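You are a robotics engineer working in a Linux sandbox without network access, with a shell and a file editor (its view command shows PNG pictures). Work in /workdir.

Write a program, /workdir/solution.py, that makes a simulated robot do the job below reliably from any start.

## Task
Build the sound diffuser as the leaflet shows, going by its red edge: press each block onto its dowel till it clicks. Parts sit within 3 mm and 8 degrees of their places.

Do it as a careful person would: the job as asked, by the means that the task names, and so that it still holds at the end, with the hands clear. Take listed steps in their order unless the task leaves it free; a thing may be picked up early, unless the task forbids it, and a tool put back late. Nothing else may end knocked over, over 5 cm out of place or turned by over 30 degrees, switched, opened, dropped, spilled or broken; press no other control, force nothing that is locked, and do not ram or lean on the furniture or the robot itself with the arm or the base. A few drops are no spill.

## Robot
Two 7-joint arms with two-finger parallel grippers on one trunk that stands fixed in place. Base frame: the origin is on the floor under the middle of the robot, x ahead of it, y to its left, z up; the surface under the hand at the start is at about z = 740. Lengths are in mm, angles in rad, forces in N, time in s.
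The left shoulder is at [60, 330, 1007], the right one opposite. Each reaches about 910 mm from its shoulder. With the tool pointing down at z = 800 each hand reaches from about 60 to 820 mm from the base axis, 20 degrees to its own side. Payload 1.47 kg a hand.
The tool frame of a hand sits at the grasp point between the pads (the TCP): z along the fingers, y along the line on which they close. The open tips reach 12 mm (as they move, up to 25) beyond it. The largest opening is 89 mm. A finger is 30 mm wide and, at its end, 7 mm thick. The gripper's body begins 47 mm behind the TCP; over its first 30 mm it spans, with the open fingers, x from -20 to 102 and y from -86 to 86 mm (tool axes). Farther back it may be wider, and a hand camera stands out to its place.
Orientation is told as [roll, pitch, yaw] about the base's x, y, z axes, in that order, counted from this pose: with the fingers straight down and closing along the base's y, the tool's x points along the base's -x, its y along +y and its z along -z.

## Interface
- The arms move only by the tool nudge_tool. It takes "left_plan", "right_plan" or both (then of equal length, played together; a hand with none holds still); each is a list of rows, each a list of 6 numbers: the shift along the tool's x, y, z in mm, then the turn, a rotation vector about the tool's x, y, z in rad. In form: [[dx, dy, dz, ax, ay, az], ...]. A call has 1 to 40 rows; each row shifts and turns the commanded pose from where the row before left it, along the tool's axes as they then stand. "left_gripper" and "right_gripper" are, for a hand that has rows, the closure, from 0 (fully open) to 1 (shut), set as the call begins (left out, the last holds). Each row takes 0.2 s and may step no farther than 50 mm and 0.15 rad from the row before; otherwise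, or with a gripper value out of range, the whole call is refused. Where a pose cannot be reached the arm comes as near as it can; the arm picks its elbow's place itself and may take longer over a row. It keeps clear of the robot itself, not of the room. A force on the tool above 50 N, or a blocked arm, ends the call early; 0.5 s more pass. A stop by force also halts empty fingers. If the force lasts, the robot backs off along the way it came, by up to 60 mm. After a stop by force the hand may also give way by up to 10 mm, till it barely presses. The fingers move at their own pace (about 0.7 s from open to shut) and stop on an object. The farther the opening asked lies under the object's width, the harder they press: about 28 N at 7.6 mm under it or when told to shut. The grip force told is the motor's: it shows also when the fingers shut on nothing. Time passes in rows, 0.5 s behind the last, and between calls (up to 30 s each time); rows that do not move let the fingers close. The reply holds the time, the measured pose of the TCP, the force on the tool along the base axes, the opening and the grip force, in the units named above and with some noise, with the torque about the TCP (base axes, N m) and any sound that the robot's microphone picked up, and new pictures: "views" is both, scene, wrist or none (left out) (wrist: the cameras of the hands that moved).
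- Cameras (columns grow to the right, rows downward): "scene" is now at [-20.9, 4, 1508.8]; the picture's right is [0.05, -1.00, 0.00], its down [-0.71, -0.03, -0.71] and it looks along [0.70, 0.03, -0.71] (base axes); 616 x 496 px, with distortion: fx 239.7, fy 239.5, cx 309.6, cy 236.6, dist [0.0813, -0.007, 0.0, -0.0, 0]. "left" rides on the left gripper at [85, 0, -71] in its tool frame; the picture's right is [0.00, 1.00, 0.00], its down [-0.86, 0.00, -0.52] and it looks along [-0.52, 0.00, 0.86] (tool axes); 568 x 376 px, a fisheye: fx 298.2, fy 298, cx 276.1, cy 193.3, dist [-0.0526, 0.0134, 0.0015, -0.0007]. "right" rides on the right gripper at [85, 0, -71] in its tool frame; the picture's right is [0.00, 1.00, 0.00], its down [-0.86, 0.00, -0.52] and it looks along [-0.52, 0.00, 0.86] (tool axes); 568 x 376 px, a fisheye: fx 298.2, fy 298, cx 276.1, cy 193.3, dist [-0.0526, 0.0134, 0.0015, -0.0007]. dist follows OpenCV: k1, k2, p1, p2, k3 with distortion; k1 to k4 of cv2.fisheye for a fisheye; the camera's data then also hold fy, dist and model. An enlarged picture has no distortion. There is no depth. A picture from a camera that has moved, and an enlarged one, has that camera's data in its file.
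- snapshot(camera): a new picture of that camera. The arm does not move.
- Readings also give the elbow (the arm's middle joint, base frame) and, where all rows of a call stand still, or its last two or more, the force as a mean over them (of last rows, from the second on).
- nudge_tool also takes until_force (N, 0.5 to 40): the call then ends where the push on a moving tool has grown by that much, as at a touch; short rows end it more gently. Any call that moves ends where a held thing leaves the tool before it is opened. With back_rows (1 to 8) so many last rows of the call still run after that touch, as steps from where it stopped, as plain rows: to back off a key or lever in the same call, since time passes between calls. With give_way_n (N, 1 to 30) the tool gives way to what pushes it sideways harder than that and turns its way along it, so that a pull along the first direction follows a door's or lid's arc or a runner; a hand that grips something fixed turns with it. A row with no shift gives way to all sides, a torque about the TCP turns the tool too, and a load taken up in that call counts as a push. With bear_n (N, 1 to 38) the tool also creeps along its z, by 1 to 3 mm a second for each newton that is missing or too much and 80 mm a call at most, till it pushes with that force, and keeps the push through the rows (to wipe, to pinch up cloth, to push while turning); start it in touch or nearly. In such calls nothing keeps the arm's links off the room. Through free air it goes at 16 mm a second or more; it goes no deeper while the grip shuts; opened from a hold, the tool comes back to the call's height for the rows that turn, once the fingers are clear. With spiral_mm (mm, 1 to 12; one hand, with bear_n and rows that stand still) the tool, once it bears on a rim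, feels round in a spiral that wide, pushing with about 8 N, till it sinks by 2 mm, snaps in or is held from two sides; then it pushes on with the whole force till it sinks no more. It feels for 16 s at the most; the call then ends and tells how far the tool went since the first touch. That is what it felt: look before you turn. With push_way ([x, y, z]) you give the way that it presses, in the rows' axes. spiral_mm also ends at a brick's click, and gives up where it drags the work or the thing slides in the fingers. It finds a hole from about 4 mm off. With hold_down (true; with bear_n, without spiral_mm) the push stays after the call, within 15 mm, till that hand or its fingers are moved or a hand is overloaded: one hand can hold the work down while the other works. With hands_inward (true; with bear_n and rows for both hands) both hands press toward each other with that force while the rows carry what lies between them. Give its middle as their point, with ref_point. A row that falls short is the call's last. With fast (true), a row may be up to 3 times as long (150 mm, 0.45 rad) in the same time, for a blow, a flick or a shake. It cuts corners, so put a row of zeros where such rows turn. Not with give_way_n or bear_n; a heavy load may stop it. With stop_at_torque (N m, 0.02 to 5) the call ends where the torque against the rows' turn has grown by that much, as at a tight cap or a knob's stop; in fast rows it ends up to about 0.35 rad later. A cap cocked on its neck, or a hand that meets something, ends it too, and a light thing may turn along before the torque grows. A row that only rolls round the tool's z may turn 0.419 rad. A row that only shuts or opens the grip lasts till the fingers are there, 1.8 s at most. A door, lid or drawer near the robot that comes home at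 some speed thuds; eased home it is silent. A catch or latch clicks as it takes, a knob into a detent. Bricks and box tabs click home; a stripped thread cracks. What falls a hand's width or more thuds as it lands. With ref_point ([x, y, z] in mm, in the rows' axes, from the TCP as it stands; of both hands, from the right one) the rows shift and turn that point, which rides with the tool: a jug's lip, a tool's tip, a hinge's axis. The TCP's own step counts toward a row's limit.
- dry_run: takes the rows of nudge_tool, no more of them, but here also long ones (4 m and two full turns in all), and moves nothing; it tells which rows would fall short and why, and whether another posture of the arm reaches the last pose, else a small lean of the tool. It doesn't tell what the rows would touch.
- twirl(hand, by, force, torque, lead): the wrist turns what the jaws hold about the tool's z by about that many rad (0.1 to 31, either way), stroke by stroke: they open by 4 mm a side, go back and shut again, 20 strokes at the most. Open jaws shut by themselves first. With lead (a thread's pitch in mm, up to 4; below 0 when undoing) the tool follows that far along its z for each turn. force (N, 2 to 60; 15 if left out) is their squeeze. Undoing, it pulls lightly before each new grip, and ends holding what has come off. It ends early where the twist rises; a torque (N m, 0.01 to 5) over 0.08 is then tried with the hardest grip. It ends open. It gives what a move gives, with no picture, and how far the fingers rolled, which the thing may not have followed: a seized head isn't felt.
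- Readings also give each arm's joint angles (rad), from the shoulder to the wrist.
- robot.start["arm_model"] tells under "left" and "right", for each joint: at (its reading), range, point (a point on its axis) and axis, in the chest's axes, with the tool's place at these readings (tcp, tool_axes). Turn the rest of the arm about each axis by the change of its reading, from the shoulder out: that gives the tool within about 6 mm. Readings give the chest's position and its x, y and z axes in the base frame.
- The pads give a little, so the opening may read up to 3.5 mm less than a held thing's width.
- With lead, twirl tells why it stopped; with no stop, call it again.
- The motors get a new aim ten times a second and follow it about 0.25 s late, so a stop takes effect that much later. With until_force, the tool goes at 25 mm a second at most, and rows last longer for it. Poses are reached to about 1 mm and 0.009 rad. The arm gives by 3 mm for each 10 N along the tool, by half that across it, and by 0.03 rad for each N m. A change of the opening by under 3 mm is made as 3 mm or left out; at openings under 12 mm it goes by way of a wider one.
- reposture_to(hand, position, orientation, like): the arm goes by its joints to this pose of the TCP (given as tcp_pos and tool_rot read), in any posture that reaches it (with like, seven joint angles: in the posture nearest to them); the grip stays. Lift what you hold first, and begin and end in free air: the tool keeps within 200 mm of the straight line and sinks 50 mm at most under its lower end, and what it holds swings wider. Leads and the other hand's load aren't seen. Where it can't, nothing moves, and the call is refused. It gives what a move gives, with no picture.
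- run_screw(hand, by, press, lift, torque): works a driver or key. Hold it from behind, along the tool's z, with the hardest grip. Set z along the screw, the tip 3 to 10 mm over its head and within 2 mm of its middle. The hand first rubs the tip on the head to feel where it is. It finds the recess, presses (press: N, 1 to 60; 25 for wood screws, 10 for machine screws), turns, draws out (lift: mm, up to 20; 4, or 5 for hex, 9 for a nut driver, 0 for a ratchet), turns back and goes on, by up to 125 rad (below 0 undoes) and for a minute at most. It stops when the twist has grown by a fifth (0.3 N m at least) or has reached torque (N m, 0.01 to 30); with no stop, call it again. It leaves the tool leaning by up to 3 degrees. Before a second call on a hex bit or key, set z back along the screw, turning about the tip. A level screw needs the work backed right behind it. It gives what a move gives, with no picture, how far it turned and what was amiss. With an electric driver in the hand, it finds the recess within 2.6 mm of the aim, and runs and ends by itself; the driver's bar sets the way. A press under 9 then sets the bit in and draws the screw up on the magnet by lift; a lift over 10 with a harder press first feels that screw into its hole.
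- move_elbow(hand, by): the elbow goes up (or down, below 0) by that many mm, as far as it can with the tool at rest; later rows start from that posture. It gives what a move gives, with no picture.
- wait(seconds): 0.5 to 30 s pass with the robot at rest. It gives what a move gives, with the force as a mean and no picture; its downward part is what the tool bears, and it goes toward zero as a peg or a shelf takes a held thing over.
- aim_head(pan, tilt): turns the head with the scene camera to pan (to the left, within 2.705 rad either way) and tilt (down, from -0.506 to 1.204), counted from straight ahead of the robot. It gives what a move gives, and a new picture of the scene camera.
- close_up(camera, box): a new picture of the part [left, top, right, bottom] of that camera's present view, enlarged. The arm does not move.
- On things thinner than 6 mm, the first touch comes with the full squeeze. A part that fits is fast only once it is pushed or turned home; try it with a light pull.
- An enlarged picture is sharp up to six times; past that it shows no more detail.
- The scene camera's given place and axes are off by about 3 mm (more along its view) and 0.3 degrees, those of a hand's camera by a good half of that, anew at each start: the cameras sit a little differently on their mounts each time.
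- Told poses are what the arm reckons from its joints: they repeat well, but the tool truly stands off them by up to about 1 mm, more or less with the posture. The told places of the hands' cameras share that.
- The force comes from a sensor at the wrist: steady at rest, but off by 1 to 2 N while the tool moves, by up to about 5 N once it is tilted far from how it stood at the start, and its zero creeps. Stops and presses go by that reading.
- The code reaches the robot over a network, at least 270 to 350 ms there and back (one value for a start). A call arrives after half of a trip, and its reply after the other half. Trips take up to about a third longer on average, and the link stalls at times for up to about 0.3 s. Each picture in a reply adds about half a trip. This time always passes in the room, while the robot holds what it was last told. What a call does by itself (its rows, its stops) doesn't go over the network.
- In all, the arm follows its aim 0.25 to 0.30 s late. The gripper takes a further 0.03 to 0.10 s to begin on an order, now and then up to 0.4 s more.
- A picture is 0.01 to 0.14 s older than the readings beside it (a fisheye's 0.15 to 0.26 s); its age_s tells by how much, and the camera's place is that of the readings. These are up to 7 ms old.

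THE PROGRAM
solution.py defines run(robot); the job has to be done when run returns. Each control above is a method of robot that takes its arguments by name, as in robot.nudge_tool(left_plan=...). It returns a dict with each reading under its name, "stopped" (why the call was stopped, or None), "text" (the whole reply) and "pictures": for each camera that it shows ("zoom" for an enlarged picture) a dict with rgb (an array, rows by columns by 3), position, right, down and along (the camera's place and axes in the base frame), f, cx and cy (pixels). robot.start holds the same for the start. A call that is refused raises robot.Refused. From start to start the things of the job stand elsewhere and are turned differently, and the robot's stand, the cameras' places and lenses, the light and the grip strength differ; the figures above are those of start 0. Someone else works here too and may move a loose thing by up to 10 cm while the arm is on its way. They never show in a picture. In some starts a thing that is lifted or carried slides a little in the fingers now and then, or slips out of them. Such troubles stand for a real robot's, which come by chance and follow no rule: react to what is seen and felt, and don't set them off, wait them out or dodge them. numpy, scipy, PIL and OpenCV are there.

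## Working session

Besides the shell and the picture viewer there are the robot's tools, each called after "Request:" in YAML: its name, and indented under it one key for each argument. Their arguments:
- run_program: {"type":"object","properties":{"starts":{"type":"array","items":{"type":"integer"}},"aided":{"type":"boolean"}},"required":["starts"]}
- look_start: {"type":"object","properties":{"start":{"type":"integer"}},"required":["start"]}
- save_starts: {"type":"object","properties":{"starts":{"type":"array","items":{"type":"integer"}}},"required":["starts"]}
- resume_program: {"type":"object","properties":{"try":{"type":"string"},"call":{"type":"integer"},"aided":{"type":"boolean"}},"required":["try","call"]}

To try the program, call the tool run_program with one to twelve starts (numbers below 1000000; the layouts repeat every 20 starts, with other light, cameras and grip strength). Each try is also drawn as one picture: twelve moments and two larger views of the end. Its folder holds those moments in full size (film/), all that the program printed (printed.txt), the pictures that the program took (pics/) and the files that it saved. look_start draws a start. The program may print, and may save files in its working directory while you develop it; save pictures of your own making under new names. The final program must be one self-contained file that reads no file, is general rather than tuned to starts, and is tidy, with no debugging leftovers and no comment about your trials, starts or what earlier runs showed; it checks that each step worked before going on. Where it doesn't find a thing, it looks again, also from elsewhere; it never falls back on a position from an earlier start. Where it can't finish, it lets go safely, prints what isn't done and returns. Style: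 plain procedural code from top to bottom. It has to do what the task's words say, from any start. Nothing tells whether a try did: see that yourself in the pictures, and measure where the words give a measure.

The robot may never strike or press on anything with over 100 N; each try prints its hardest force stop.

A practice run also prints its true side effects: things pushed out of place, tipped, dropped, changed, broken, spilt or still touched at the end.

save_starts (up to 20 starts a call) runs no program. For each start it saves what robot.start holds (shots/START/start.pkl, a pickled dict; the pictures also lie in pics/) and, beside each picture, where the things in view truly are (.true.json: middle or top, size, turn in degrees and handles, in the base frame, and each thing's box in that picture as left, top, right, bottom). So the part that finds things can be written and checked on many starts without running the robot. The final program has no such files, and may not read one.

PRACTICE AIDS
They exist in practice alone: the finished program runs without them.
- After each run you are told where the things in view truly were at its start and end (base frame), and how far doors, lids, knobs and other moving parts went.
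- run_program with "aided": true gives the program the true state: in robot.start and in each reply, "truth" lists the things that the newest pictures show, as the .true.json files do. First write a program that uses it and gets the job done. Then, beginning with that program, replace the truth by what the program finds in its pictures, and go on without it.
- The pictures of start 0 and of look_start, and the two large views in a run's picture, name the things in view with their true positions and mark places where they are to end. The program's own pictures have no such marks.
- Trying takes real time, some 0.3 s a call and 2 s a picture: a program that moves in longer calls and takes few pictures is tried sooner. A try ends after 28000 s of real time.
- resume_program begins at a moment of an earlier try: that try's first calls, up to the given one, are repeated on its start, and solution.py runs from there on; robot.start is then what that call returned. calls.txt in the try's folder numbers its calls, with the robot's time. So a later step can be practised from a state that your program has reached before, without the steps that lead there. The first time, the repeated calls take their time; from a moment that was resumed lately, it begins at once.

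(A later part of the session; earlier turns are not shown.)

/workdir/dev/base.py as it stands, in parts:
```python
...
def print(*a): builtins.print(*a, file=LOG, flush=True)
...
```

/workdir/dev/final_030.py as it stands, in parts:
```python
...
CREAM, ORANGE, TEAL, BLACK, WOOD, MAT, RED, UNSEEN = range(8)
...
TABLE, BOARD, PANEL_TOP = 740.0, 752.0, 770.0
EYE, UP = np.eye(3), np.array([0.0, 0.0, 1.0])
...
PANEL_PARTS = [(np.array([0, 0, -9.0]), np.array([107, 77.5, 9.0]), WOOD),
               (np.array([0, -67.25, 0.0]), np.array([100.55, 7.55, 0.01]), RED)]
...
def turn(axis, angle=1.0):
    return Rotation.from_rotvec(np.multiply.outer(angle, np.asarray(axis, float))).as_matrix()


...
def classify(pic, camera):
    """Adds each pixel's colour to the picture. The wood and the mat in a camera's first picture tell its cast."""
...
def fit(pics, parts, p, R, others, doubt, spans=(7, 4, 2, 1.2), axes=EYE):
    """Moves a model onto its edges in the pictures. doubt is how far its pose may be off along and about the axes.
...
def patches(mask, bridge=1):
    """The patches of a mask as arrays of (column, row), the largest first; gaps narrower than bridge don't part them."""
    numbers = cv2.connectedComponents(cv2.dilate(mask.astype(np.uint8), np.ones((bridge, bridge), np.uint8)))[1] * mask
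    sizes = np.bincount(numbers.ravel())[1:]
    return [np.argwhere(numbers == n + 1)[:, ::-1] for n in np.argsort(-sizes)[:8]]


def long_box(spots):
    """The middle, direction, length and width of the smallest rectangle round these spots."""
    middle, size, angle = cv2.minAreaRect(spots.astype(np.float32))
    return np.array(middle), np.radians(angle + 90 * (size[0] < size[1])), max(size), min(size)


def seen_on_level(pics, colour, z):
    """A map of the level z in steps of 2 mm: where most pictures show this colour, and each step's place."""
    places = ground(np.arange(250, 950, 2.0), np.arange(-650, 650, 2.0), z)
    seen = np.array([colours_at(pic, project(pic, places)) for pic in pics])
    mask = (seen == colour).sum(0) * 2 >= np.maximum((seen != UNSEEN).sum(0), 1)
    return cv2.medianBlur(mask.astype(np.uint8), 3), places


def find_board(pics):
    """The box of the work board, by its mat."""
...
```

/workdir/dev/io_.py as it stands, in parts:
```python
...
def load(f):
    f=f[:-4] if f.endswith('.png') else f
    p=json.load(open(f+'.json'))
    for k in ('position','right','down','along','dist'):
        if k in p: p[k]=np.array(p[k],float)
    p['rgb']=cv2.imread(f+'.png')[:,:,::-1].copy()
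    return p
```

```bash
cd /workdir && sed -n 420,860p solution.py
```

```text
        numbers = np.flatnonzero(silhouette(pic, box_of(block)) & ((pic["colours"] != WOOD) | lit))
        area = (np.linalg.norm(pic["position"] - block["p"]) / pic["f"]) ** 2
        found.append((first + numbers, pic["colours"].ravel()[numbers], np.full(len(numbers), area)))
        first += pic["colours"].size
    return [np.concatenate(part) for part in zip(*found)]


def cover(pixels, kind, taken=None):
    """The shares of a footprint that show the kind's colour and that show the ground, where not yet taken, and its area."""
    numbers, colours, areas = pixels
    counts = np.bincount(colours if taken is None else np.where(taken[numbers], UNSEEN + 1, colours), areas, UNSEEN + 2)
    whole = counts.sum() - counts[UNSEEN] + 500
    return counts[kind] / whole, counts[WOOD:UNSEEN].sum() / whole, whole


def short_of(found):
    return [kind for kind in range(4) if sum(b["kind"] == kind for b in found) < COUNTS[kind]]


def fitted(pics, kind, p, R, others, flat, spans=(8, 5, 3)):
    """A loose block that is moved from this pose onto its edges; a flat one keeps its height and does not tilt."""
    doubt = [8, 8, 0, 0, 0, 0.2] if flat else [8, 8, 8, 0.3, 0.3, 0.3]
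    p, R, share = fit(pics, block_parts(kind), p, R, [box_of(b) for b in others], doubt, spans)
    if R[2, 2] < -0.1:
        R = R @ turn(EYE[0], np.pi)
    block = dict(kind=kind, p=p, R=R, flat=flat, share=share, known=False, cell=None)
    return dict(block, pixels=footprint(pics, block))


def pick(known, tried, taken):
    """Adds to the known blocks, one by one, the tried one that explains most of the pixels not yet taken.

    Returns the merit of all that it added, and the blocks."""
    found, taken, total = list(known), taken.copy(), 0.0
    while True:
        tried, merits = [b for b in tried if b["kind"] in short_of(found)], [0.0]
        for block in tried:
            own, bare, whole = cover(block["pixels"], block["kind"], taken)
            unusual = 0.06 * (block["kind"] == CREAM and not upright(block)) + 0.12 * (not block["flat"])
            fair = own > 0.3 and bare < 0.25 and block["share"] > (0.2 if block["flat"] else 0.5)
            merits.append((own - 2 * bare - unusual) * whole * (0.5 + block["share"]) * fair)
        if max(merits) <= 0:
            return total, found
        block = tried[int(np.argmax(merits)) - 1]
        found.append(block)
        taken[block["pixels"][0]], total = True, total + max(merits)
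        tried = apart_from([block], tried)


def apart_from(these, tried):
    """Those of the tried blocks that don't run into one of these."""
    if not (these and tried):
        return tried
    return [b for b, gap in zip(tried, gaps([*map(box_of, tried)], [*map(box_of, these)]).min(1)) if gap > -6]


def choose(pics, known, tried):
    """The known blocks, and after them those of the tried ones that best explain the rest of the pictures.

    One box may pass for two blocks that touch, so the choice is tried again without each doubtful one."""
    taken, tried = np.zeros(sum(pic["colours"].size for pic in pics), bool), apart_from(known, tried)
    for block in known:
        numbers, colours, _ = footprint(pics, block)
        taken[numbers[(colours == block["kind"]) | (not block["cell"])]] = True
    merit, found = pick(known, tried, taken)
    for doubtful in [b for b in found[len(known):] if b["share"] < 0.7 or not b["flat"]]:
        alike = 5 if doubtful["flat"] else 50
        rest = [b for b in tried if b["flat"] != doubtful["flat"] or np.linalg.norm(b["p"] - doubtful["p"]) > alike]
        other = pick(known, rest, taken)
        if other[0] > merit:
            (merit, found), tried = other, rest
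    for block in found[len(known):]:
        others = [b for b in found if b is not block]
        block.update(fitted(pics, block["kind"], block["p"], block["R"], others, block["flat"], (4, 2.5, 2)))
    return found


def count_blocks(pics, known, behind=False):
    """The known blocks and all further ones that the pictures show.

    Once the work has begun, a poor fit may be a fallen block, so other turns are tried for it.
    Behind the board lie other things, which a block may rest on; there only a good fit counts."""
    tried = [fitted(pics, kind, p, R, known, True) for kind, p, R in guesses(pics, short_of(known), behind)]
    sure = known + [b for b in choose(pics, known, tried)[len(known):] if b["share"] > (0.7 if blocks else 0.4)]
    solids = [box_of(b) for b in sure] + fixtures()
    for kind in short_of(sure):
        tried += [fitted(pics, kind, p, R, sure, False, (10, 7, 5, 3)) for p, R in strays(pics, kind, solids, behind)]
    highest, poorest = (25, 0.6) if behind else (DOWEL + 3, 0.0)
    return choose(pics, sure, [b for b in tried if -6 < gaps([box_of(b)], solids).min() < highest and b["share"] >= poorest])


def read_figure(pic):
    """The kinds of block in the leaflet's figure from above, by rows from the red edge and columns from the left."""
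    row, column, dv, du = np.meshgrid(range(3), range(5), *[np.linspace(-0.33, 0.33, 5)] * 2, indexing="ij")
    high, best = row + dv + 1.0, (0.85, None)
    slants = list(itertools.product(np.arange(0.6, 1.2, 0.03), np.arange(-0.4, 0.41, 0.04), (0, 0.015, 0.03)))
    for patch in patches(pic["colours"] == RED, 3):
        middle, angle, length, width = long_box(patch)
        if length < 40 or length < 7 * width:
            continue
        for way, (squash, skew, taper) in itertools.product((1, -1), slants):
            along = way * np.array([np.cos(angle), np.sin(angle)]) * length * PITCH / 201
            across = (column + du - 2) * (1 + taper * high) + skew * high
            spots = middle + np.multiply.outer(across, along) + np.multiply.outer(squash * high, along[::-1] * [1, -1])
            seen = colours_at(pic, spots).reshape(15, 25)
            light = shades(sample(pic["smooth"], spots.reshape(15, 25, 2)))[2]
            grey = (seen != ORANGE) & (seen != TEAL) & (seen != RED)
            if grey.any():
                seen = np.where(grey, np.where(light > np.percentile(light[grey], [15, 85]).mean(), CREAM, BLACK), seen)
            votes = (seen[:, :, None] == np.arange(4)).mean(1)
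            if votes.max(1).mean() > best[0] and np.bincount(votes.argmax(1), minlength=4).tolist() == COUNTS:
                best = (votes.max(1).mean(), votes.argmax(1).reshape(3, 5))
    return best[1]


def find_leaflet(pic):
    """The leaflet's white sheet behind the board: its frame in the picture and a box round it, or None."""
    middle, _, half = world["board"]
    behind = (middle + [half[0] + 200, 0, 110], EYE, np.array([170, 600, 120]))
    warm, _, bright = shades(pic["smooth"])
    white = (pic["colours"] == CREAM) & silhouette(pic, behind) & (warm - casts["scene"] < 0.42) & (bright > 4.6)
    found = patches(cv2.medianBlur(white.astype(np.uint8), 3) > 0, 5)
    if not found or np.ptp(found[0], axis=0).min() < 0.12 * pic["f"]:
        return None
    places = ground(np.arange(750, 1200, 4.0), np.arange(-600, 700, 4.0), TABLE).reshape(-1, 3)
    spots = project(pic, places)
    corners = [found[0][np.argmax(found[0] @ [side, 1.0])] for side in (-0.6, 0.6)]
    left, right = (places[np.argmin(np.linalg.norm(spots - corner, axis=1))] for corner in corners)
    R = turn(UP, np.arctan2(right[0] - left[0], left[1] - right[1])) @ turn(EYE[1], 0.12)
    box = ((left + right) / 2 + R @ [45, 0, 120], R, np.array([50, np.linalg.norm(left - right) / 2 + 15, 125]))
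    return np.r_[found[0].min(0), found[0].max(0)], box


def hole_mark(pic, block, end, others):
    """How strongly the middle of an end face shows a lone spot, dark or glinting; None where the picture can't tell.

    A shadow doesn't count: in some direction a stroke of 10 mm fits into it."""
    p, R, half = box_of(block)
    middle = p + end * half[2] * R[:, 2]
    u, v = np.meshgrid(*[np.arange(-14, 14.1, 0.5)] * 2)
    points = middle + u[..., None] * R[:, 0] + v[..., None] * R[:, 1]
    spots, radius = project(pic, points), np.hypot(u, v)
    free = (colours_at(pic, spots) != UNSEEN) & ~screened(pic["position"], points.reshape(-1, 3), others).reshape(u.shape)
    if unit(pic["position"] - middle) @ R[:, 2] * end < 0.4 or not free[radius < 7].all():
        return None
    face = cv2.GaussianBlur(sample(pic["rgb"], spots).astype(np.float32), (0, 0), 1)
    light = cv2.GaussianBlur(np.log(face.sum(-1) + 18), (0, 0), 1)
    strokes = [(np.abs(u * np.sin(a) - v * np.cos(a)) < 0.3) & (radius < 5.1) for a in np.arange(8) * np.pi / 8]
    filled = [cv2.morphologyEx(light, cv2.MORPH_CLOSE, stroke.astype(np.uint8)) for stroke in strokes]
    erased = [cv2.morphologyEx(light, cv2.MORPH_OPEN, stroke.astype(np.uint8)) for stroke in strokes]
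    mark = cv2.GaussianBlur(np.min(filled, 0) - np.max(erased, 0), (0, 0), 3)
    return mark[radius < 4].max() - np.median(mark[radius > 7])


# ---------------------------------------------------------------- planning

def forward(hand, q):
    """The tool's poses at these rows of joint angles, and each joint's point and axis."""
    arm = arms[hand]
    R, shift, points, axes = np.tile(EYE, (len(q), 1, 1)), np.zeros((len(q), 3)), [], []
    for point, axis, angle in zip(arm["point"], arm["axis"], (q - arm["at"]).T):
        points.append(R @ point + shift)
        axes.append(R @ axis)
        R = R @ turn(axis, angle)
        shift = points[-1] - R @ point
    return R @ arm["tcp"] + shift, R @ arm["tool"], np.stack(points, 1), np.stack(axes, 1)


def inverse(hand, p, R, seed=None):
    """Joint angles, with the elbow up, for rows of tool poses, and how strained each posture is (inf: out of reach)."""
    arm, count = arms[hand], len(p)
    wrist = p - 247 * R[:, :, 2] - arm["point"][0]
    if seed is None:
        p, R, wrist = (np.concatenate([x, x]) for x in (p, R, wrist))
        q = np.tile([0, 0.3, 0, 1.5, 0, 1.2, 0], (2 * count, 1))
        q[:, 0], q[count:, 5] = -SIDES[hand] * np.arctan2(wrist[:, 1], wrist[:, 0]), -0.7
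        rest = forward(hand, q)[1].swapaxes(1, 2) @ R
        q[:, 6] = np.arctan2(rest[:, 1, 0] - rest[:, 0, 1], rest[:, 0, 0] + rest[:, 1, 1])
    else:
        q = np.tile(seed, (count, 1))
    for _ in range(22):
        place, tool, points, axes = forward(hand, q)
        miss = np.c_[(p - place) / 300, turn_vector(R @ tool.swapaxes(1, 2))]
        J = np.concatenate([np.cross(axes, place[:, None] - points) / 300, axes], 2)
        J[:, 2] = 0
        step = (J @ np.linalg.solve(J.swapaxes(1, 2) @ J + 5e-4 * np.eye(6), miss[..., None]))[..., 0]
        q = q + step * 0.45 / np.maximum(np.abs(step).max(1, keepdims=True), 0.45)
    if seed is None:
        q[:, [4, 6]] = (q[:, [4, 6]] + np.pi) % (2 * np.pi) - np.pi
    slack = np.minimum(q - arm["range"][:, 0], arm["range"][:, 1] - q).min(1)
    fine = (np.abs(miss).max(1) < 0.002) & (slack > 0.1) & (q[:, 3] > 0.62) & (np.abs(q[:, 5]) > 0.3)
    fine &= (np.hypot(wrist[:, 0], wrist[:, 1]) > 230) & (wrist[:, 0] > 130) & (q[:, 0] < 1.12)
    strain = 3 * np.maximum(0.95 - q[:, 3], 0) + 2 * np.maximum(0.4 - slack, 0)
    strain += 0.1 * np.abs(q[:, 4:]).sum(1) + 0.5 * (q[:, 5] < 0.5)
    strain = np.where(fine, strain, np.inf).reshape(-1, count)
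    return q.reshape(-1, count, 7)[strain.argmin(0), np.arange(count)], strain.min(0)


def reachable(hand, p, R, cost):
    """Those of the tool poses that the arm reaches, the cheapest first, as (cost, number, joint angles)."""
    wrist = p - 247 * R[:, :, 2] - arms[hand]["point"][0]
    along = (wrist * R[:, :, 2]).sum(1)
    near = np.hypot(along, np.sqrt(np.maximum((wrist ** 2).sum(1) - along ** 2, 0)) - 76) < 650
    numbers = np.flatnonzero(near & (R[:, 2, 2] < -0.15))
    if not len(numbers):
        return []
    q, strain = inverse(hand, p[numbers], R[numbers])
    total = cost[numbers] + strain
    return [(total[i], numbers[i], q[i]) for i in np.argsort(total) if total[i] < np.inf]


def dowel_foot(cell):
    """The place of the foot of a cell's dowel in the panel's own frame."""
    return np.array([(cell[1] - 2) * PITCH, MIDDLE_ROW + (cell[0] - 1) * PITCH, 0])


def cell_pose(cell):
    """The place of the foot of a cell's dowel, and the panel's turn."""
    p, R = world["panel"]
    return p + R @ dowel_foot(cell), R


def obstacles(but=None):
    """Boxes round all that stands in the room, and last of them the table, the board and the panel."""
    if not (world["board"] and world["panel"] and world["leaflet"]):
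        return [(np.array([650, 0, TABLE]), EYE, np.array([600, 900, 130]))]
    middle, _, half = world["board"]
    boxes = [box_of(b) for b in blocks if b is not but] + [world["leaflet"]]
    clutter = max([middle[0] + half[0] + 60] + [b["p"][0] + 45 for b in blocks])
    boxes.append((np.r_[clutter + 190, middle[1:]], EYE, np.array([190, 700, 60])))
    taken = [b["cell"] for b in blocks]
    for cell in itertools.product(range(3), range(5)):
        if cell not in taken:
            p, R = cell_pose(cell)
            boxes.append((p + UP * DOWEL / 2, R, np.array([3, 3, DOWEL / 2])))
    return boxes + fixtures()


def room(these, those):
    """The least gap between two sets of boxes, told up to 40 mm."""
    a, _, ha = map(np.array, zip(*these))
    b, B, hb = map(np.array, zip(*those))
    outside = np.maximum(np.abs((a[:, None, None] - b[None, :, None]) @ B)[:, :, 0] - hb, 0)
    near = np.linalg.norm(outside, axis=2) - np.linalg.norm(ha, axis=1)[:, None] < 40
    if not near.any():
        return 40.0
    return min(gaps(itertools.compress(these, near.any(1)), itertools.compress(those, near.any(0))).min(), 40.0)


def hand_room(p, R, opening, others):
    boxes = [(c, Q, half + 3 * (i > 5)) for i, (c, Q, half) in enumerate(hand_boxes(opening))]
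    return room(placed(boxes, p, R), others)


def station(hand, p, R, q, opening, box, others, least):
    """Checks a tool pose at which the hand takes or leaves the block in box, and its straight way there from above.

    Returns the room that the hand has, the place where that way begins and the joint angles there; or None."""
    space = hand_room(p, R, opening, others + [box])
    if space < least:
        return None
    way = unit(UP - R[:, 1] * R[2, 1])
    foot = box[0][2] - np.abs(box[1][2]) @ box[2]
    column = (box[0] + 200 * UP, EYE, np.abs(box[1]) @ box[2] + 220 * UP)
    tops = [c[2] + np.abs(Q[2]) @ half for (c, Q, half), gap in zip(others, gaps([column], others)[0]) if gap < 25]
    lift = max(60, (max(tops, default=0) + 14 - foot) / way[2])
    above, strain = inverse(hand, p + np.outer([lift / 2, lift], way), np.array([R, R]), q)
    if strain.max() == np.inf:
        return None
    space = min(space, *[hand_room(p + h * way, R, opening, others + [box]) for h in np.linspace(0, lift, 6)[1:]])
    return (space, p + lift * way, above[1]) if space >= least else None


def grasps(kind):
    """Tool poses in a block's own frame, each with its cost and by how much its fingers lean off the block's sides.

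    The fingers close across the block or, at some cost and if they open wide enough, from end to end."""
    end, found = LENGTHS[kind] / 2 - 10, []
    frames = [*QUARTERS, *turn(EYE[0], [-np.pi / 2, np.pi / 2])][:4 if kind == BLACK else 6]
    for frame, tilt, lean in itertools.product(frames, np.radians(range(-180, 180, 10)), np.radians([0, -12, 12])):
        R, endwise = frame @ DOWN @ turn(EYE[1], tilt) @ turn(EYE[0], lean), frame[2, 2] < 0.5
        if endwise:
            spots = [0]
        elif abs(np.cos(tilt)) > 0.7:
            spots = [end * np.sign(np.cos(tilt))]
        else:
            spots = np.linspace(4 - end, end - 4, 1 + 2 * min(kind, 2))
        for spot, depth in itertools.product(spots, (10, 5, 1) if lean == 0 else (4, -1)):
            cost = 0.12 * (10 - depth) + 25 * abs(lean) + 4 * endwise
            found.append((spot * UP + R[:, 2] * (depth - tip_of(LENGTHS[kind] if endwise else WIDTH)), R, cost, lean))
    return [np.array(x) for x in zip(*found)]


def span_of(kind, grip):
    """The width between the pads of a block that sits in the hand with the pose grip."""
    return LENGTHS[kind] if abs(grip[1][1, 2]) > 0.7 else WIDTH


def free_cells(kind):
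    taken = [b["cell"] for b in blocks]
    return [cell for cell in np.ndindex(3, 5) if world["figure"][cell] == kind and cell not in taken]


def goals(block, aim, aside=False):
    """Poses that a block may be taken to, with their costs and cells: aim is "dowel", "stand" or "lay".

    The dowels that are hardest to reach are the cheapest, so that they are done while there is room round them.
    Blocks are stood and laid on the table in front of the board: in the middle, or aside if they have to wait.
    A block is best laid with its hole toward the robot, and with room behind it for the hand that will stand it up."""
    kind, found = block["kind"], []
    if aim == "dowel":
        for cell in free_cells(kind):
            p, R = cell_pose(cell)
            far = min(np.linalg.norm(p - arm["point"][0]) for arm in arms.values())
            if room([(p + 115 * UP, R, np.array([14, 14, 100]))], obstacles(block)) > 0:
                found += [(p + UP * LENGTHS[kind] / 2, Q, max(720 - far, 0) / 60, cell) for Q in R @ QUARTERS]
        return found
    front = world["board"][0][0] - BOARD_HALF[0]
    others, leaning = obstacles(block)[:-3] + fixtures()[-1:], turn(EYE[1], 0.35) @ turn(UP, np.pi) @ DOWN
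    for x, y in itertools.product((front - 110, front - 170), (0, -110, 110, -220, 220, -330, 330)):
        spot = (np.array([x, y, TABLE + 50]), EYE, np.array([30, 30, 50]))
        if room([spot], others) < 40 or np.hypot(*(block["p"] - spot[0])[:2]) < 40 * (upright(block) or aim == "lay"):
            continue
        cost = (3 - abs(y) / 110 if aside else abs(y) / 200) + (front - x - 110) / 200
        if aim == "lay":
            cost += 3 * (hand_room(np.array([x + LENGTHS[kind] / 2 - 14, y, TABLE + 45]), leaning, 56, others) < 6)
        for yaw, side in itertools.product(np.arange(12) * np.pi / 6, range(4 if aim == "lay" else 1)):
            p, R = resting(kind, [x, y], TABLE, yaw, aim == "lay")
            askew = (aim == "lay") * (1 - (R[0, 2] if block["known"] else abs(R[0, 2])))
            found.append((p, R @ turn(UP, side * np.pi / 2), cost + 2 * askew, None))
    return found


def plan_place(hand, block, grip, targets):
    """The best of the goals for a block that sits in the hand with the pose grip, or None."""
    if not targets:
        return None
    P, Q, cost, cells = zip(*targets)
    R = np.array(Q) @ grip[1].T
    p = np.array(P) - R @ grip[0]
    cost = np.array(cost) + np.where(np.abs(R[:, 2, 1]) < 0.2, tilt_of(R) ** 2 * (6 if cells[0] else 1), np.inf)
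    others, (tries, least) = obstacles(block), (80, 1.0) if arms[hand]["grip"] else (10, 3.0)
    for total, i, q in reachable(hand, p, R, cost)[:tries]:
        box = (P[i], Q[i], half_of(block["kind"]) - [4, 4, 0])
        found = station(hand, p[i], R[i], q, span_of(block["kind"], grip) + 12, box, others, least)
        if found:
            return dict(cost=total, p=P[i], R=Q[i], cell=cells[i], above=found[1], tool=R[i], q=found[2])
    return None


def plan_move(block, aim, others, aside, least, skew=0.0):
    """The best way to take the block from among the others and bring it to one of the aim's goals, or None.

    With a skew the hand comes turned by that angle, wide open, and the block turns into line as the fingers shut."""
    targets, turned = goals(block, aim, aside), turn(UP, skew) @ block["R"]
    if not targets or skew and room([(block["p"], turned, half_of(block["kind"]) - 4)], others) < 0:
        return None
    gp, gR, cost, lean = grasps(block["kind"])
    p, R, square = block["p"] + gp @ turned.T, turned @ gR, gR @ turn(EYE[0], -lean)
    down = -square[:, 2, 2]
    fitting = {"dowel": (down > 0.8) & (lean == 0), "stand": down > 0.15, "lay": np.abs(down) < 0.8}[aim]
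    fitting &= (np.abs((turned @ square)[:, 2, 1]) < 0.5) & (R[:, 2, 2] < -0.3)
    for q, Q in misses:
        other_way = (np.abs(R[:, :, 1] @ Q[:, 1]) < 0.99) | (R[:, :, 2] @ Q[:, 2] < 0.95)
        fitting &= other_way | (np.linalg.norm(p - q, axis=1) > 15)
    at_goal = tilt_of(square) ** 2 * {"dowel": 6, "stand": 1, "lay": 0}[aim]
    cost = cost + tilt_of(R) ** 2 + at_goal
    cost = cost + (np.abs(gp[:, 2] + 14 * gR[:, 2, 2]) / 60 if aim == "lay" else -gp[:, 2] / 100)
    numbers = np.flatnonzero(fitting)
    options = [(c + 0.5 * arms[hand]["parked"], numbers[i], q, hand) for hand in SIDES
               for c, i, q in reachable(hand, p[numbers], R[numbers], cost[numbers])]
    best, placings = None, {}
    for base, i, q, hand in sorted(options, key=lambda option: option[0]):
        if best and base > best["cost"] - 0.3 or len(placings) > 60:
            break
        grip = (-square[i].T @ (gp[i] + (tip_of(WIDTH) - 6) * (gR[i, :, 2] - square[i, :, 2])), square[i].T)
        span = span_of(block["kind"], grip)
        for opening in np.minimum(span + np.array([18, 5 + 2 * least]) + 36 * abs(lean[i]) + 50 * abs(skew), 88):
            found = station(hand, p[i], R[i], q, opening, box_of(block), others, least)
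            if found:
                break
        if not found or skew and hand_room(p[i], R[i], span + 8, others) < 0:
            continue
        key = (hand, *np.round(grip[0] / 2), *np.round(grip[1][:, 2], 1))
        if key not in placings:
            placings[key] = plan_place(hand, block, grip, targets)
        place = placings[key]
        if place:
            total = base + place["cost"] - at_goal[i] + 0.3 * max(7 - found[0], 0)
            if not best or total < best["cost"]:
                grasp = block["R"].T @ (p[i] - block["p"]), block["R"].T @ R[i]
                best = dict(cost=total, block=block, aim=aim, aside=aside, hand=hand, grasp=grasp, grip=grip,
                            opening=opening, least=least, above=found[1], tool=R[i], q=found[2])
    return best


def plan_view(hands, target, sights, costs, hidden_by):
    """A hand, tool pose and joint angles that put its camera on one of the sights (offsets from the target), or None."""
    poses = []
    for sight, cost in zip(sights, costs):
        if not screened(target + sight, target + np.vstack([8 * EYE, -8 * EYE]), hidden_by).any():
            for yaw, off in itertools.product(np.arange(12) * np.pi / 6, (0.1, 0.35, 0.55)):
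                R, ray = turn(UP, yaw) @ DOWN, np.array([-np.sin(off), 0, np.cos(off)])
                R = Rotation.align_vectors([-unit(sight)], [R @ ray])[0].as_matrix() @ R
                poses.append((target + sight - R @ CAMERA, R, cost + tilt_of(R) ** 2 + abs(off - 0.35)))
    if not poses:
        return None
    p, R, cost = map(np.array, zip(*poses))
    options = [(c + 0.5 * arms[hand]["parked"], i, q, hand) for hand in hands for c, i, q in reachable(hand, p, R, cost)]
    others = obstacles()
    for total, i, q, hand in sorted(options, key=lambda option: option[0]):
        if hand_room(p[i], R[i], arms[hand]["opening"], others) > 15:
            return dict(cost=total, hand=hand, above=p[i], tool=R[i], q=q)
    return None


# ---------------------------------------------------------------- moving

def learn_arms(start):
    chest, axes = np.array(start["chest position"]), np.array(start["chest axes"])
    for hand in SIDES:
        model = start["arm_model"][hand]
        arms[hand] = dict(at=np.array(model["at"]), range=np.array(model["range"]), point=chest + model["point"] @ axes,
                          axis=unit(model["axis"] @ axes), tcp=chest + model["tcp"] @ axes,
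                          tool=Rotation.from_matrix((model["tool_axes"] @ axes).T).as_matrix(),
                          aim=measured(hand), opening=start[hand + "_gripper_width"], grip=None, parked=False)


def measured(hand):
    return np.array(now[hand + "_tcp_pos"]), Rotation.from_euler("xyz", now[hand + "_tool_rot"]).as_matrix() @ DOWN


def command(control, **arguments):
    """Calls one of the robot's controls and keeps its readings and the sounds of the dowels."""
    reply = control(**arguments)
    now.update(reply)
    sounds.extend(re.findall("snap|pop", str(reply.get("heard"))))
    return reply


def glide(robot, hand, poses, step=40.0, **options):
```

```bash
cd /workdir && sed -n 860,1280p solution.py
```

```text
def glide(robot, hand, poses, step=40.0, **options):
    """Takes the tool straight through these poses. Returns whether a touch ended the move."""
    (p, R), rows, line = arms[hand]["aim"], [], []
    for q, Q in poses:
        twist = turn_vector(R.T @ Q)
        count = int(max(np.linalg.norm(q - p) / step, np.linalg.norm(twist) / 0.14)) + 1
        for _ in range(count):
            rows.append(np.r_[R.T @ (q - p) / count, twist / count].tolist())
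            R = R @ turn(twist / count)
        line += [(spot, Q) for spot in np.linspace(p, q, int(np.linalg.norm(q - p) * 4) + 2)]
        p, R = q, Q
    stopped = command(robot.nudge_tool, **{hand + "_plan": rows}, **options)["stopped"]
    place, tool = measured(hand)
    touched = bool(stopped) and "until_force" in options
    arms[hand]["aim"] = min(line, key=lambda pose: np.linalg.norm(pose[0] - place)) if touched else (p, R)
    if stopped and not touched or np.linalg.norm(arms[hand]["aim"][0] - place) > 5:
        arms[hand]["aim"] = place, tool
        raise Trouble(f"the {hand} hand was stopped: {stopped}")
    check_hold(hand)
    return touched


def rise(robot, hand, by):
    """Takes the tool straight up into free air, where the readings tell again which pose it is commanded to."""
    count = int(by / 25) + 1
    command(robot.nudge_tool, **{hand + "_plan": [[*(measured(hand)[1][2] * by / count), 0, 0, 0]] * count})
    arms[hand]["aim"] = measured(hand)
    check_hold(hand)


def push(robot, hand, force, depth):
    """Pushes slowly straight down till this force is reached, giving way to the sides, and eases off again."""
    p, R = arms[hand]["aim"]
    rows = [[*(-2 * R[2]), 0, 0, 0]] * (depth // 2)
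    if not command(robot.nudge_tool, **{hand + "_plan": rows}, until_force=force, give_way_n=2)["stopped"]:
        lag = measured(hand)[0][2] - p[2] + depth
        command(robot.nudge_tool, **{hand + "_plan": [[*(lag / 5 * R[2]), 0, 0, 0]] * 5})
    arms[hand]["aim"] = measured(hand)


def feel_round(robot, hand):
    """Bears lightly on the rim that the held block stands on and circles till it sinks."""
    way = -arms[hand]["aim"][1][2]
    command(robot.nudge_tool, **{hand + "_plan": [[0.0] * 6] * 2}, bear_n=10, spiral_mm=3, push_way=way.tolist())
    arms[hand]["aim"] = measured(hand)


def check_hold(hand):
    if arms[hand]["grip"] and now[hand + "_gripper_width"] < WIDTH - 12:
        raise Trouble("a block slipped out of the fingers")


def set_opening(robot, hand, opening):
    command(robot.nudge_tool, **{hand + "_plan": [[0.0] * 6], hand + "_gripper": float(np.clip(1 - opening / 88.5, 0, 1))})
    arms[hand]["opening"] = max(opening, now[hand + "_gripper_width"], WIDTH)


def swing(robot, hand, p, R, q):
    """Goes to a pose by the joints, in legs so short that the robot takes no way of its own choosing."""
    start = np.array(now[hand + "_joint angles"])
    postures = np.linspace(start, q, int(np.abs(q - start).max() / 0.9) + 2)[1:]
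    for posture, (place, tool) in zip(postures, [*zip(*forward(hand, postures)[:2])][:-1] + [(p, R)]):
        angles = Rotation.from_matrix(tool @ DOWN).as_euler("xyz")
        try:
            reply = command(robot.reposture_to, hand=hand, position=place.tolist(), orientation=angles.tolist(),
                            like=posture.tolist())
        except robot.Refused:
            between = np.linspace(now[hand + "_joint angles"], posture, 9)[1:-1]
            glide(robot, hand, [*zip(*forward(hand, between)[:2]), (place, tool)])
            continue
        arms[hand]["aim"] = measured(hand) if reply["stopped"] else (place, tool)
        check_hold(hand)
        if reply["stopped"]:
            raise Trouble(f"the {hand} arm was stopped: {reply['stopped']}")


def along_way(hand, postures):
    """The tool's poses in small steps along the way through these postures."""
    q = np.vstack([np.linspace(a, b, int(np.abs(a - b).max() / 0.04) + 2) for a, b in zip(postures, postures[1:])])
    return forward(hand, q)[:2]


def way_room(hand, p, R, wanted):
    """The least room that the hand and its load have at these poses; it is told only till it falls under the wanted."""
    arm, least = arms[hand], np.inf
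    boxes, others = hand_boxes(arm["opening"]), obstacles(arm.get("block"))
    if arm["grip"]:
        boxes.append((*arm["grip"], half_of(arm["block"]["kind"])))
    for i in np.argsort(np.arange(len(p)) % 5, kind="stable"):
        least = min(least, room(placed(boxes, p[i], R[i]), others))
        if least < wanted:
            break
    return least


def raised(hand, q, by):
    """A stop above this posture, where the shoulder has lifted the whole arm by that angle."""
    q = q - by * np.eye(7)[1]
    p, R = forward(hand, q[None])[:2]
    return [(p[0], R[0], q)] if by else []


def drawn_in(hand, q):
    """Stops nearer to the robot than this posture, at the same height."""
    p, R = forward(hand, q[None])[:2]
    places = p - np.outer([140, 280], EYE[0])
    postures, strain = inverse(hand, places, np.array([R[0], R[0]]), q)
    return [[(places[i], R[0], postures[i])] for i in np.flatnonzero((strain < np.inf) & (places[:, 0] > 400))]


def plan_way(hand, goal):
    """The stops on a way to the goal that has room. A block is carried low, above all near the board's far edge."""
    here, grip, ways = np.array(now[hand + "_joint angles"]), arms[hand]["grip"], []
    lifts, end = (0, 0.06, 0.12, 0.25, 0.45), (goal["above"], goal["tool"], goal["q"])
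    for first in lifts:
        vias = drawn_in(hand, here - first * np.eye(7)[1]) if grip else []
        for via, last in itertools.product([[]] + vias, lifts):
            stops = raised(hand, here, first) + via + raised(hand, goal["q"], last) + [end]
            p, R = along_way(hand, [here] + [stop[2] for stop in stops])
            cost = first + last + 0.1 * len(stops)
            if grip:
                x, _, z = (p + R @ grip[0]).T
                cost += np.sum(((z - TABLE) / 200) ** 3 * (1 + 4 * (x > world["board"][0][0]))) / 20
            ways.append((cost, stops, p, R))
    ways.sort(key=lambda way: way[0])
    wanted = min(18, way_room(hand, p[[0, -1]], R[[0, -1]], -np.inf) - 2)
    for less in (0, 6, 12, 25, np.inf):
        for cost, stops, p, R in ways:
            if way_room(hand, p, R, wanted - less) >= wanted - less:
                return stops


def travel(robot, hand, goal):
    """Parks the other arm and takes this one to the goal."""
    if not goal.get("parked"):
        park(robot, "left" if hand == "right" else "right")
    arms[hand]["parked"] = False
    for stop in plan_way(hand, goal):
        swing(robot, hand, *stop)


def park(robot, hand):
    if not arms[hand]["parked"]:
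        p, R = np.array([330, 600 * SIDES[hand], 1050.0]), turn(UP, np.pi + 0.8 * SIDES[hand]) @ DOWN
        travel(robot, hand, dict(above=p, tool=R, q=inverse(hand, p[None], R[None])[0][0], parked=True))
        arms[hand]["parked"] = True


# ---------------------------------------------------------------- looking

def tidy(pic):
    return {key: np.array(value) if isinstance(value, (list, tuple)) else value for key, value in pic.items()}


def picture(robot, hand):
    """A picture of the hand's camera with the fingers blanked out; under "plain" it holds the same with them."""
    pic = classify(tidy(command(robot.snapshot, camera=hand)["pictures"][hand]), hand)
    colours = pic["colours"].copy()
    for p, R, half in placed(hand_boxes(now[hand + "_gripper_width"])[:10], *measured(hand)):
        colours[silhouette(pic, (p, R, half + 1.5))] = UNSEEN
    return dict(pic, colours=colours, plain=pic)


def enlarged(robot, camera, pic, spots):
    """A close-up of the part of a picture that holds these pixel places."""
    size = pic["rgb"].shape[1::-1]
    box = np.r_[np.clip(spots.min(0), 0, np.subtract(size, 24)), np.clip(spots.max(0), 24, size)]
    reply = command(robot.close_up, camera=camera, box=[int(side) for side in box])
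    return classify(tidy(reply["pictures"]["zoom"]), camera)


def scene_pictures(robot, pan=0.0, tilt=0.8):
    """The head camera's whole view, and close-ups of the table's left, right and front."""
    whole = tidy(command(robot.aim_head, pan=pan, tilt=tilt)["pictures"]["scene"])
    regions = [((480, 900), (-90, 520)), ((480, 900), (-580, 30)), ((250, 540), (-450, 450))]
    tiles = [enlarged(robot, "scene", whole, project(whole, ground(xs, ys, BOARD).reshape(-1, 3))) for xs, ys in regions]
    for tile, arm in itertools.product(tiles, arms.values()):
        tile["colours"][silhouette(tile, (arm["point"][0], EYE, np.array([110, 150, 120])))] = UNSEEN
    return classify(whole, "scene"), tiles


def view_from_above(robot, hands, place, height):
    sights = [np.array([back, 0, height]) for back in (-20, -70, -120, 30)]
    view = plan_view(hands, np.r_[place, BOARD], sights, [0, 0.3, 0.6, 0.3], [])
    if view is None:
        return []
    travel(robot, view["hand"], view)
    return [picture(robot, view["hand"])]


def find_things(robot):
    """Finds the board, the panel and the leaflet and reads the leaflet, turning the head if need be."""
    for pan, tilt in ((0.0, 0.8), (0.25, 0.7), (-0.25, 0.7), (0.0, 0.55)):
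        whole, tiles = scene_pictures(robot, pan, tilt)
        world["board"] = world["board"] or find_board(tiles)
        world["panel"] = world["panel"] or find_panel(tiles)
        leaflet = world["board"] and find_leaflet(whole)
        if leaflet and world["figure"] is None:
            frame, world["leaflet"] = leaflet[0].reshape(2, 2), leaflet[1]
            world["figure"] = read_figure(enlarged(robot, "scene", whole, frame + [[-8, -4], [8, 8]]))
        if world["panel"] and world["figure"] is not None:
            return
    if world["panel"] and world["leaflet"]:
        p, R, _ = world["leaflet"]
        corner = p + R @ [-40, -120, -60]
        for hand, side in itertools.product(SIDES, (0, 120, -120)):
            view = plan_view([hand], corner, [R @ [-260, side, 200]], [0], [])
            if view and world["figure"] is None:
                view_from_above(robot, [hand], world["panel"][0][:2], 330)
                travel(robot, hand, view)
                pic = picture(robot, hand)
                world["figure"] = read_figure(enlarged(robot, hand, pic, project(pic, corner) + [[-130], [130]]))


def panel_parts():
    """The panel's model with the blocks that sit on it."""
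    return PANEL_PARTS + [(dowel_foot(b["cell"]) + UP * LENGTHS[b["kind"]] / 2, half_of(b["kind"]), b["kind"])
                          for b in blocks if b["cell"]]


def move_panel(p, R):
    world["panel"] = p, R
    for block in blocks:
        if block["cell"]:
            block["p"], block["R"] = cell_pose(block["cell"])[0] + UP * LENGTHS[block["kind"]] / 2, R


def survey(robot, thorough=False):
    """Looks the table over with all three cameras and finds the panel and the loose blocks anew."""
    middle = world["board"][0][:2]
    places = {hand: [middle + [15, side * 110], middle + [15, side * 290]] for hand, side in SIDES.items()}
    views = []
    for hand, side in SIDES.items():
        extra = [middle + [-270, side * 130], middle + [-200, side * 400], middle + [110, side * 200]] if thorough else []
        for place in places[hand] + extra:
            views += view_from_above(robot, [hand], place, 280 if thorough else 340)
        park(robot, hand)
    tiles = scene_pictures(robot)[1]
    parts = panel_parts()
    for start in (world["panel"], find_panel(tiles, parts), find_panel(views, parts)):
        p, R, share = fit(views, parts, *(start or world["panel"]), [], [10, 10, 0, 0, 0, 0.1], (10, 6, 3, 2))
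        if share > 0.4:
            break
    else:
        raise Trouble("the panel is not to be seen")
    shift = p - fit(tiles, parts, p, R, [], [8, 8, 0, 0, 0, 0], (12, 7, 4, 2))[0]
    for tile in tiles:
        tile["position"] = tile["position"] + shift
    world["board"] = find_board(tiles) or world["board"]
    move_panel(p, R)
    blocks[:] = count_blocks(tiles + views, [b for b in blocks if b["cell"]])
    if thorough and short_of(blocks):
        for pic in tiles + views:
            pic["colours"][silhouette(pic, world["leaflet"])] = UNSEEN
        blocks[:] = count_blocks(tiles + views, list(blocks), behind=True)


def refresh(pic, block):
    """Corrects the poses of a block and of its neighbours by a picture from close by.

    The camera's place is least sure along its view, so each block is put back to its height along the line of sight.
    A short block is nearly a cube, so it is tried both standing and lying."""
    for other in sorted(blocks, key=lambda b: b is not block):
        if other["cell"] or np.linalg.norm(other["p"] - block["p"]) > 130:
            continue
        (p, R, half), kind, tilt = box_of(other), other["kind"], 0.06 * (not other["flat"])
        around, starts, fits = [box_of(b) for b in blocks if b is not other], [(p, R)], []
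        if other is block and kind == CREAM and other["flat"]:
            floor, way = p[2] - np.abs(R[2]) @ half, R[:, np.abs(R[2]).argmin()]
            yaws = np.arctan2(way[1], way[0]) + np.array([0, np.pi / 2])
            starts += [resting(kind, p[:2], floor, yaw, upright(block)) for yaw in yaws]
        for start in starts:
            p, R, share = fit([pic], block_parts(kind), *start, around, [6, 6, 2.5, tilt, tilt, 0.15], (9, 5, 3, 2))
            own, bare, _ = cover(footprint([pic], dict(other, p=p, R=R)), kind)
            sight, sunk = p - pic["position"], start[0][2] - p[2]
            if abs(sunk) < 7 and (share > 0.5 and bare < 0.15 or share > 0.75 and own > 0.25):
                fits.append((share + 0.15 * (start is starts[0]), p + sight * sunk / min(sight[2], -60), R))
        if fits:
            _, p, R = max(fits, key=lambda found: found[0])
            other.update(p=p, R=R, known=other["known"] and R[:, 2] @ other["R"][:, 2] > 0.7)
        elif other is block:
            raise Trouble(f"a {NAMES[kind]} block is not where it was")


def check_end(robot, hand, pic, block, end):
    """Learns from one end face where a block's hole is. Returns whether the picture told it."""
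    p, R, half = box_of(block)
    corners = p + np.array(list(itertools.product((-24, 24), (-24, 24), [end * half[2]]))) @ R.T
    others = [box_of(b) for b in blocks if b is not block]
    if hole_mark(pic, block, end, others) is None:
        return False
    mark = hole_mark(enlarged(robot, hand, pic, project(pic, corners)), block, end, others)
    if mark is None or 0.08 < mark < 0.11:
        return False
    if (mark > 0.1) == (end > 0):
        block["R"] = R @ turn(EYE[0], np.pi)
    block["known"] = True
    return True


def look_for_hole(robot, block):
    """Looks at the ends of a lying block till one of them tells where its hole is."""
    block["looked"], views = True, []
    others = [box_of(b) for b in blocks if b is not block] + fixtures()[-1:]
    for end in (1, -1):
        normal = end * block["R"][:, 2]
        sights = [far * turn(UP, side) @ (np.cos(high) * normal + np.sin(high) * UP)
                  for far, side, high in itertools.product((160, 220), (0, -0.4, 0.4, -0.75, 0.75), (0.6, 0.8, 1.0))]
        sights = [sight for sight in sights if unit(sight) @ normal > 0.48]
        costs = [np.linalg.norm(sight) / 150 - 3 * unit(sight) @ normal for sight in sights]
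        view = plan_view(SIDES, block["p"] + normal * (LENGTHS[block["kind"]] / 2 + 9), sights, costs, others)
        views += [(view, end)] if view else []
    for view, end in sorted(views, key=lambda pair: pair[0]["cost"]):
        travel(robot, view["hand"], view)
        pic = picture(robot, view["hand"])
        refresh(pic, block)
        if check_end(robot, view["hand"], pic, block, end):
            return


def check_grip(robot, hand, hemmed_in=False):
    """Measures how the held block sits in the fingers, where it may have slid. Returns the picture.

    Between its neighbours little of it shows, so there only a very clear slide counts."""
    arm, pic = arms[hand], picture(robot, hand)
    check_hold(hand)
    (p, R), (gp, gR), best = measured(hand), arm["grip"], (None, None, 0.0)
    seated, parts = [box_of(b) for b in blocks if b["cell"]], block_parts(arm["block"]["kind"])
    slips = itertools.product((0, -8, 8, -16, 16), (0, 7, -7, 14, 21, -14), (0, -0.2, 0.2))
    for slide, sink, pitch in sorted(slips, key=lambda slip: np.linalg.norm(np.multiply(slip, [1, 1, 50]))):
        start = p + R @ (gp + [slide, 0, sink]), R @ turn(EYE[1], pitch) @ gR
        q, Q, share = fit([pic["plain"]], parts, *start, seated, [4, 2, 4, 0.004, 0.1, 0.004], (5, 3, 1.5, 0.8), R)
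        change = np.linalg.norm(q - p - R @ gp) / 250 + np.linalg.norm(turn_vector(Q.T @ R @ gR)) / 3
        best = max(best, (q, Q, share - change), key=lambda found: found[2])
        if best[2] > 0.88:
            break
    if best[2] > (0.8 if hemmed_in else 0.4):
        arm["grip"] = R.T @ (best[0] - p), R.T @ best[1]
    elif not hemmed_in:
        raise Trouble("the block is not seen in the fingers")
    arm["square"] = best[2] > 0.7 and now[hand + "_gripper_width"] < WIDTH + 0.9
    return pic


# ---------------------------------------------------------------- the job

def clicked():
    return sounds[-1:] == ["snap"]


def held_box(hand):
    (p, R), (gp, gR) = measured(hand), arms[hand]["grip"]
    return p + R @ gp, R @ gR, half_of(arms[hand]["block"]["kind"])


def take(robot, move):
    """Picks a block up as planned. Returns False if a last look shows that the plan no longer fits."""
    hand, block, (gp, gR) = move["hand"], move["block"], move["grasp"]
    travel(robot, hand, move)
    set_opening(robot, hand, move["opening"])
    pic = picture(robot, hand)
    planned = block["p"] + block["R"] @ gp
    refresh(pic, block)
    if upright(block) and not block["known"]:
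        check_end(robot, hand, pic, block, 1)
    p, R = block["p"] + block["R"] @ gp, block["R"] @ gR
    cramped = hand_room(p, R, move["opening"], obstacles()) < move["least"] - 1.5
    if cramped or np.linalg.norm(turn_vector(R.T @ move["tool"])) > 0.5:
        return False
    above = p + move["above"] - planned
    misses.append((p, R))
    if glide(robot, hand, [(above, R), (p, R)], until_force=8) and np.linalg.norm(measured(hand)[0] - p) > 3:
        raise Trouble("the fingers met something on the way to a block")
    set_opening(robot, hand, 0)
    if abs(now[hand + "_gripper_width"] - span_of(block["kind"], move["grip"])) > 4:
        raise Trouble("the fingers did not close on a block")
    misses.pop()
    arms[hand].update(block=block, grip=move["grip"])
    glide(robot, hand, [(above, R)], step=20)
    check_grip(robot, hand)
    return True


def let_go(robot, hand, height):
    arms[hand].update(block=None, grip=None)
    set_opening(robot, hand, max(now[hand + "_gripper_width"] + 14 * (now[hand + "_grip_force"] > 3), WIDTH + 14))
    rise(robot, hand, height)


def set_down(robot, hand, place):
    """Sets the held block on the table at the planned place."""
    block, (gp, gR) = arms[hand]["block"], arms[hand]["grip"]
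    R = place["R"] @ gR.T
    p = place["p"] - R @ gp
    glide(robot, hand, [(p + 45 * UP, R)])
    if not glide(robot, hand, [(p - 12 * UP, R)], until_force=5) or abs(held_box(hand)[0][2] - place["p"][2]) > 9:
        check_grip(robot, hand)
    rest = held_box(hand)[0]
    if rest[2] > place["p"][2] + 9:
        raise Trouble("a block did not come down on the table")
    block.update(p=np.r_[rest[:2], place["p"][2]], R=place["R"], flat=True, looked=False, urgent=False)
    block["known"] &= not upright(block)
    let_go(robot, hand, max(55, 2 * place["p"][2] - TABLE + 38 - measured(hand)[0][2]))


def press_top(robot, hand, top):
    """Presses on a block's top with the shut finger tips till it clicks."""
    R = arms[hand]["aim"][1]
    tips = R @ [-15 * np.clip(12 * R[2, 0], -1, 1), 0, tip_of(0)]
    set_opening(robot, hand, 0)
    glide(robot, hand, [(top + 8 * UP - tips, R)])
    for force in (26, 36):
        if not clicked():
            push(robot, hand, force, 56)
    rise(robot, hand, 40)


def soles_height(hand, foot):
    p, R, half = held_box(hand)
    return (p - half[2] * R[:, 2] - foot)[2]
```

```bash
cd /workdir && cat dev/io_.py dev/ed.py dev/build.sh dev/tile.py; ls dev/parts; cat dev/t_census.py | head -60; du -sh runs; ls runs | sed 's/_start.*//' | sort | uniq -c | tr '\n' ' '
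```

```text
import json,cv2,numpy as np
def load(f):
    f=f[:-4] if f.endswith('.png') else f
    p=json.load(open(f+'.json'))
    for k in ('position','right','down','along','dist'):
        if k in p: p[k]=np.array(p[k],float)
    p['rgb']=cv2.imread(f+'.png')[:,:,::-1].copy()
    return p
import glob
def rep(old,new,count=1):
    hits=[f for f in sorted(glob.glob('/workdir/dev/parts/*.py')) if old in open(f).read()]
    assert len(hits)==1,(len(hits),old[:70])
    s=open(hits[0]).read(); assert count==0 or s.count(old)==count,(s.count(old),old[:70])
    open(hits[0],'w').write(s.replace(old,new))
def func(name,new):
    """replace whole top-level function"""
    import re
    for f in sorted(glob.glob('/workdir/dev/parts/*.py')):
        s=open(f).read(); m=re.search(r'^def %s\(.*?(?=^def |^# -----|\Z)'%name,s,re.S|re.M)
        if m:
            tail='\n\n\n' if new.strip() else ''
            t=s[:m.start()]+new.strip('\n')+tail+s[m.end():]
            if f.endswith('g_task.py'): t=t.rstrip('\n')+'\n'
            open(f,'w').write(t); return
    raise KeyError(name)
#!/bin/bash
# usage: build.sh [final]
cd /workdir/dev
cat parts/*.py > sol.py
if [ "$1" = final ]; then grep -v '# dbg$' sol.py > ../solution.py; else cp sol.py ../solution.py; fi
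python -m py_compile ../solution.py
import sys,cv2,numpy as np,os
cols=int(sys.argv[1]); w=int(sys.argv[2]); fs=sys.argv[3:]
ims=[]
for f in fs:
    i=cv2.imread(f); s=w/i.shape[1]
    i=cv2.resize(i,None,fx=s,fy=s,interpolation=cv2.INTER_AREA if s<1 else cv2.INTER_CUBIC)[:,:w]
    if i.shape[1]<w: i=np.pad(i,((0,0),(0,w-i.shape[1]),(0,0)))
    cv2.putText(i,os.path.basename(f)[:-4],(4,14),0,0.5,(0,255,255),1); ims.append(i)
rows=[]
for k in range(0,len(ims),cols):
    r=ims[k:k+cols]; h=max(i.shape[0] for i in r)
    r=[np.pad(i,((0,h-i.shape[0]),(0,0),(0,0))) for i in r]
    r+= [np.zeros((h,w,3),np.uint8)]*(cols-len(r))
    rows.append(np.hstack(r))
cv2.imwrite('/workdir/dev/m.png',np.vstack(rows))
a_head.py
b_pics.py
c_find.py
d_plan.py
e_move.py
f_look.py
g_task.py
from ds import data,truth_blocks,STARTS
from vis import *
import time,sys
for s in [int(a) for a in sys.argv[1:]] or STARTS:
    casts.clear(); P,T=data(s); B=truth_blocks(s); t0=time.time()
    sc=[prep(P[i]) for i in (4,5)]; hs=[prep(P[i]) for i in (8,9,16,17)]
    a=find_panel(sc); b=fit(hs,PANEL_PARTS,*a,[],[10,10,0,0,0,.1],(10,6,3,2))
    for p in sc: p['position']=p['position']+(b[0]-a[0])
    world['board']=find_board(sc); world['panel']=b[:2]; pan=[t for t in T if 'panel' in t['name']][0]
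    fig=read_figure(prep(P[7]))
    t1=time.time(); F=count_blocks(sc+hs,[])
    c,R,h=world['board']
    print(s,'board',c.round(),h.round(),'pan',(a[0]-pan['centre'])[:2].round(1),(b[0]-pan['centre'])[:2].round(1),'front dowel x %.0f edge %.0f'%(min((b[0]+b[1]@[u,v,0])[0] for u in(-78,78) for v in(-29.5,48.5)),c[0]-h[0]),None if fig is None else ' '.join(''.join('SLHT'[k] for k in r) for r in fig[::-1]),len(F),'t %.1f %.1f'%(t1-t0,time.time()-t1))
    E=[]
    for t in B:
        f=min(F,key=lambda f:np.linalg.norm(f['p']-t['p'])); e=np.linalg.norm((f['p']-t['p']))
        w=np.degrees(np.arccos(np.abs(f['R'].T@t['R']).max(0).min())); ly=abs(f['R'][2,2])<.5
        if e>6 or f['share']<.5 or f['kind']!=t['kind'] or ly!=t['lying']: print('   BAD',t['kind'],t['p'],t['lying'],f['kind'],f['p'].round(),ly,round(w),round(f['share'],2))
        E.append((e,w,-f['share']))
    print('    mean',np.mean(E,0).round(2),'max',np.max(E,0).round(2))
save([draw(p,[box_of(f) for f in F]) for p in sc+hs],2)
14G	runs
      1 002       1 003       1 004       1 005       4 006      10 007       2 008       1 009       1 010       1 011       6 012       6 013      12 014       2 015       1 016       1 017      10 018       1 019      10 020       1 021       1 022       1 024       4 025       3 026       1 027      10 028       2 029       1 030      10 031       9 032 
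```

```bash
cd /workdir
cd dev && cat > t_111.py <<'EOF'
import sys; sys.path.insert(0,'/workdir/dev')
import final_030 as S
from final_030 import *
from io_ import load
D='/workdir/runs/032_start111/pics/'
tiles=[classify(load(D+'%03d_zoom.png'%i),'scene') for i in (11,12,13)]
print('cast',casts)
print('board',find_board(tiles))
mask, places = seen_on_level(tiles, RED, PANEL_TOP)
for patch in patches(mask > 0, 30):
    middle, angle, length, width = long_box(places[patch[:, 1], patch[:, 0], :2])
    print(middle,angle,length,width)
    if 150 < length < 230 and width < 35:
        for R in turn(UP, [angle, angle + np.pi]):
            p = np.r_[middle, PANEL_TOP] - R @ PANEL_PARTS[1][0]
            q,Q,s=fit(tiles, PANEL_PARTS, p, R, [], [10, 10, 0, 0, 0, 0.1], (12, 7, 4, 2))
            print('  ',q.round(1),np.degrees(np.arctan2(Q[1,0],Q[0,0])).round(1),s)
PAL=np.array([[255,250,220],[255,128,0],[0,160,160],[20,20,20],[190,150,100],[90,110,150],[255,0,0],[255,0,255]],np.uint8)
ims=[]
for t in tiles:
    im=np.hstack([t['rgb'],PAL[t['colours']]]); ims.append(cv2.resize(im,None,fx=1400/im.shape[1],fy=1400/im.shape[1]))
cv2.imwrite('m.png',np.vstack([i[:,:1399] for i in ims])[:,:,::-1])
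EOF
python t_111.py
```

```text
cast {'scene': np.float64(-0.12999999999999967)}
board (array([680.75, -29.25, 746.  ]), array([[1., 0., 0.],
       [0., 1., 0.],
       [0., 0., 1.]]), array([150., 370.,   6.]))
[556.99951172 -26.02173615] 1.5490605380840514 200.03968811035156 14.170564651489258
   [489.9 -24.8 770. ] 88.9 0.5921787709497207
   [624.6 -27.5 770. ] -91.1 0.9487534626038782
[916.72332764 109.09033203] 1.2551805786357528 125.20829772949219 15.209685325622559
```

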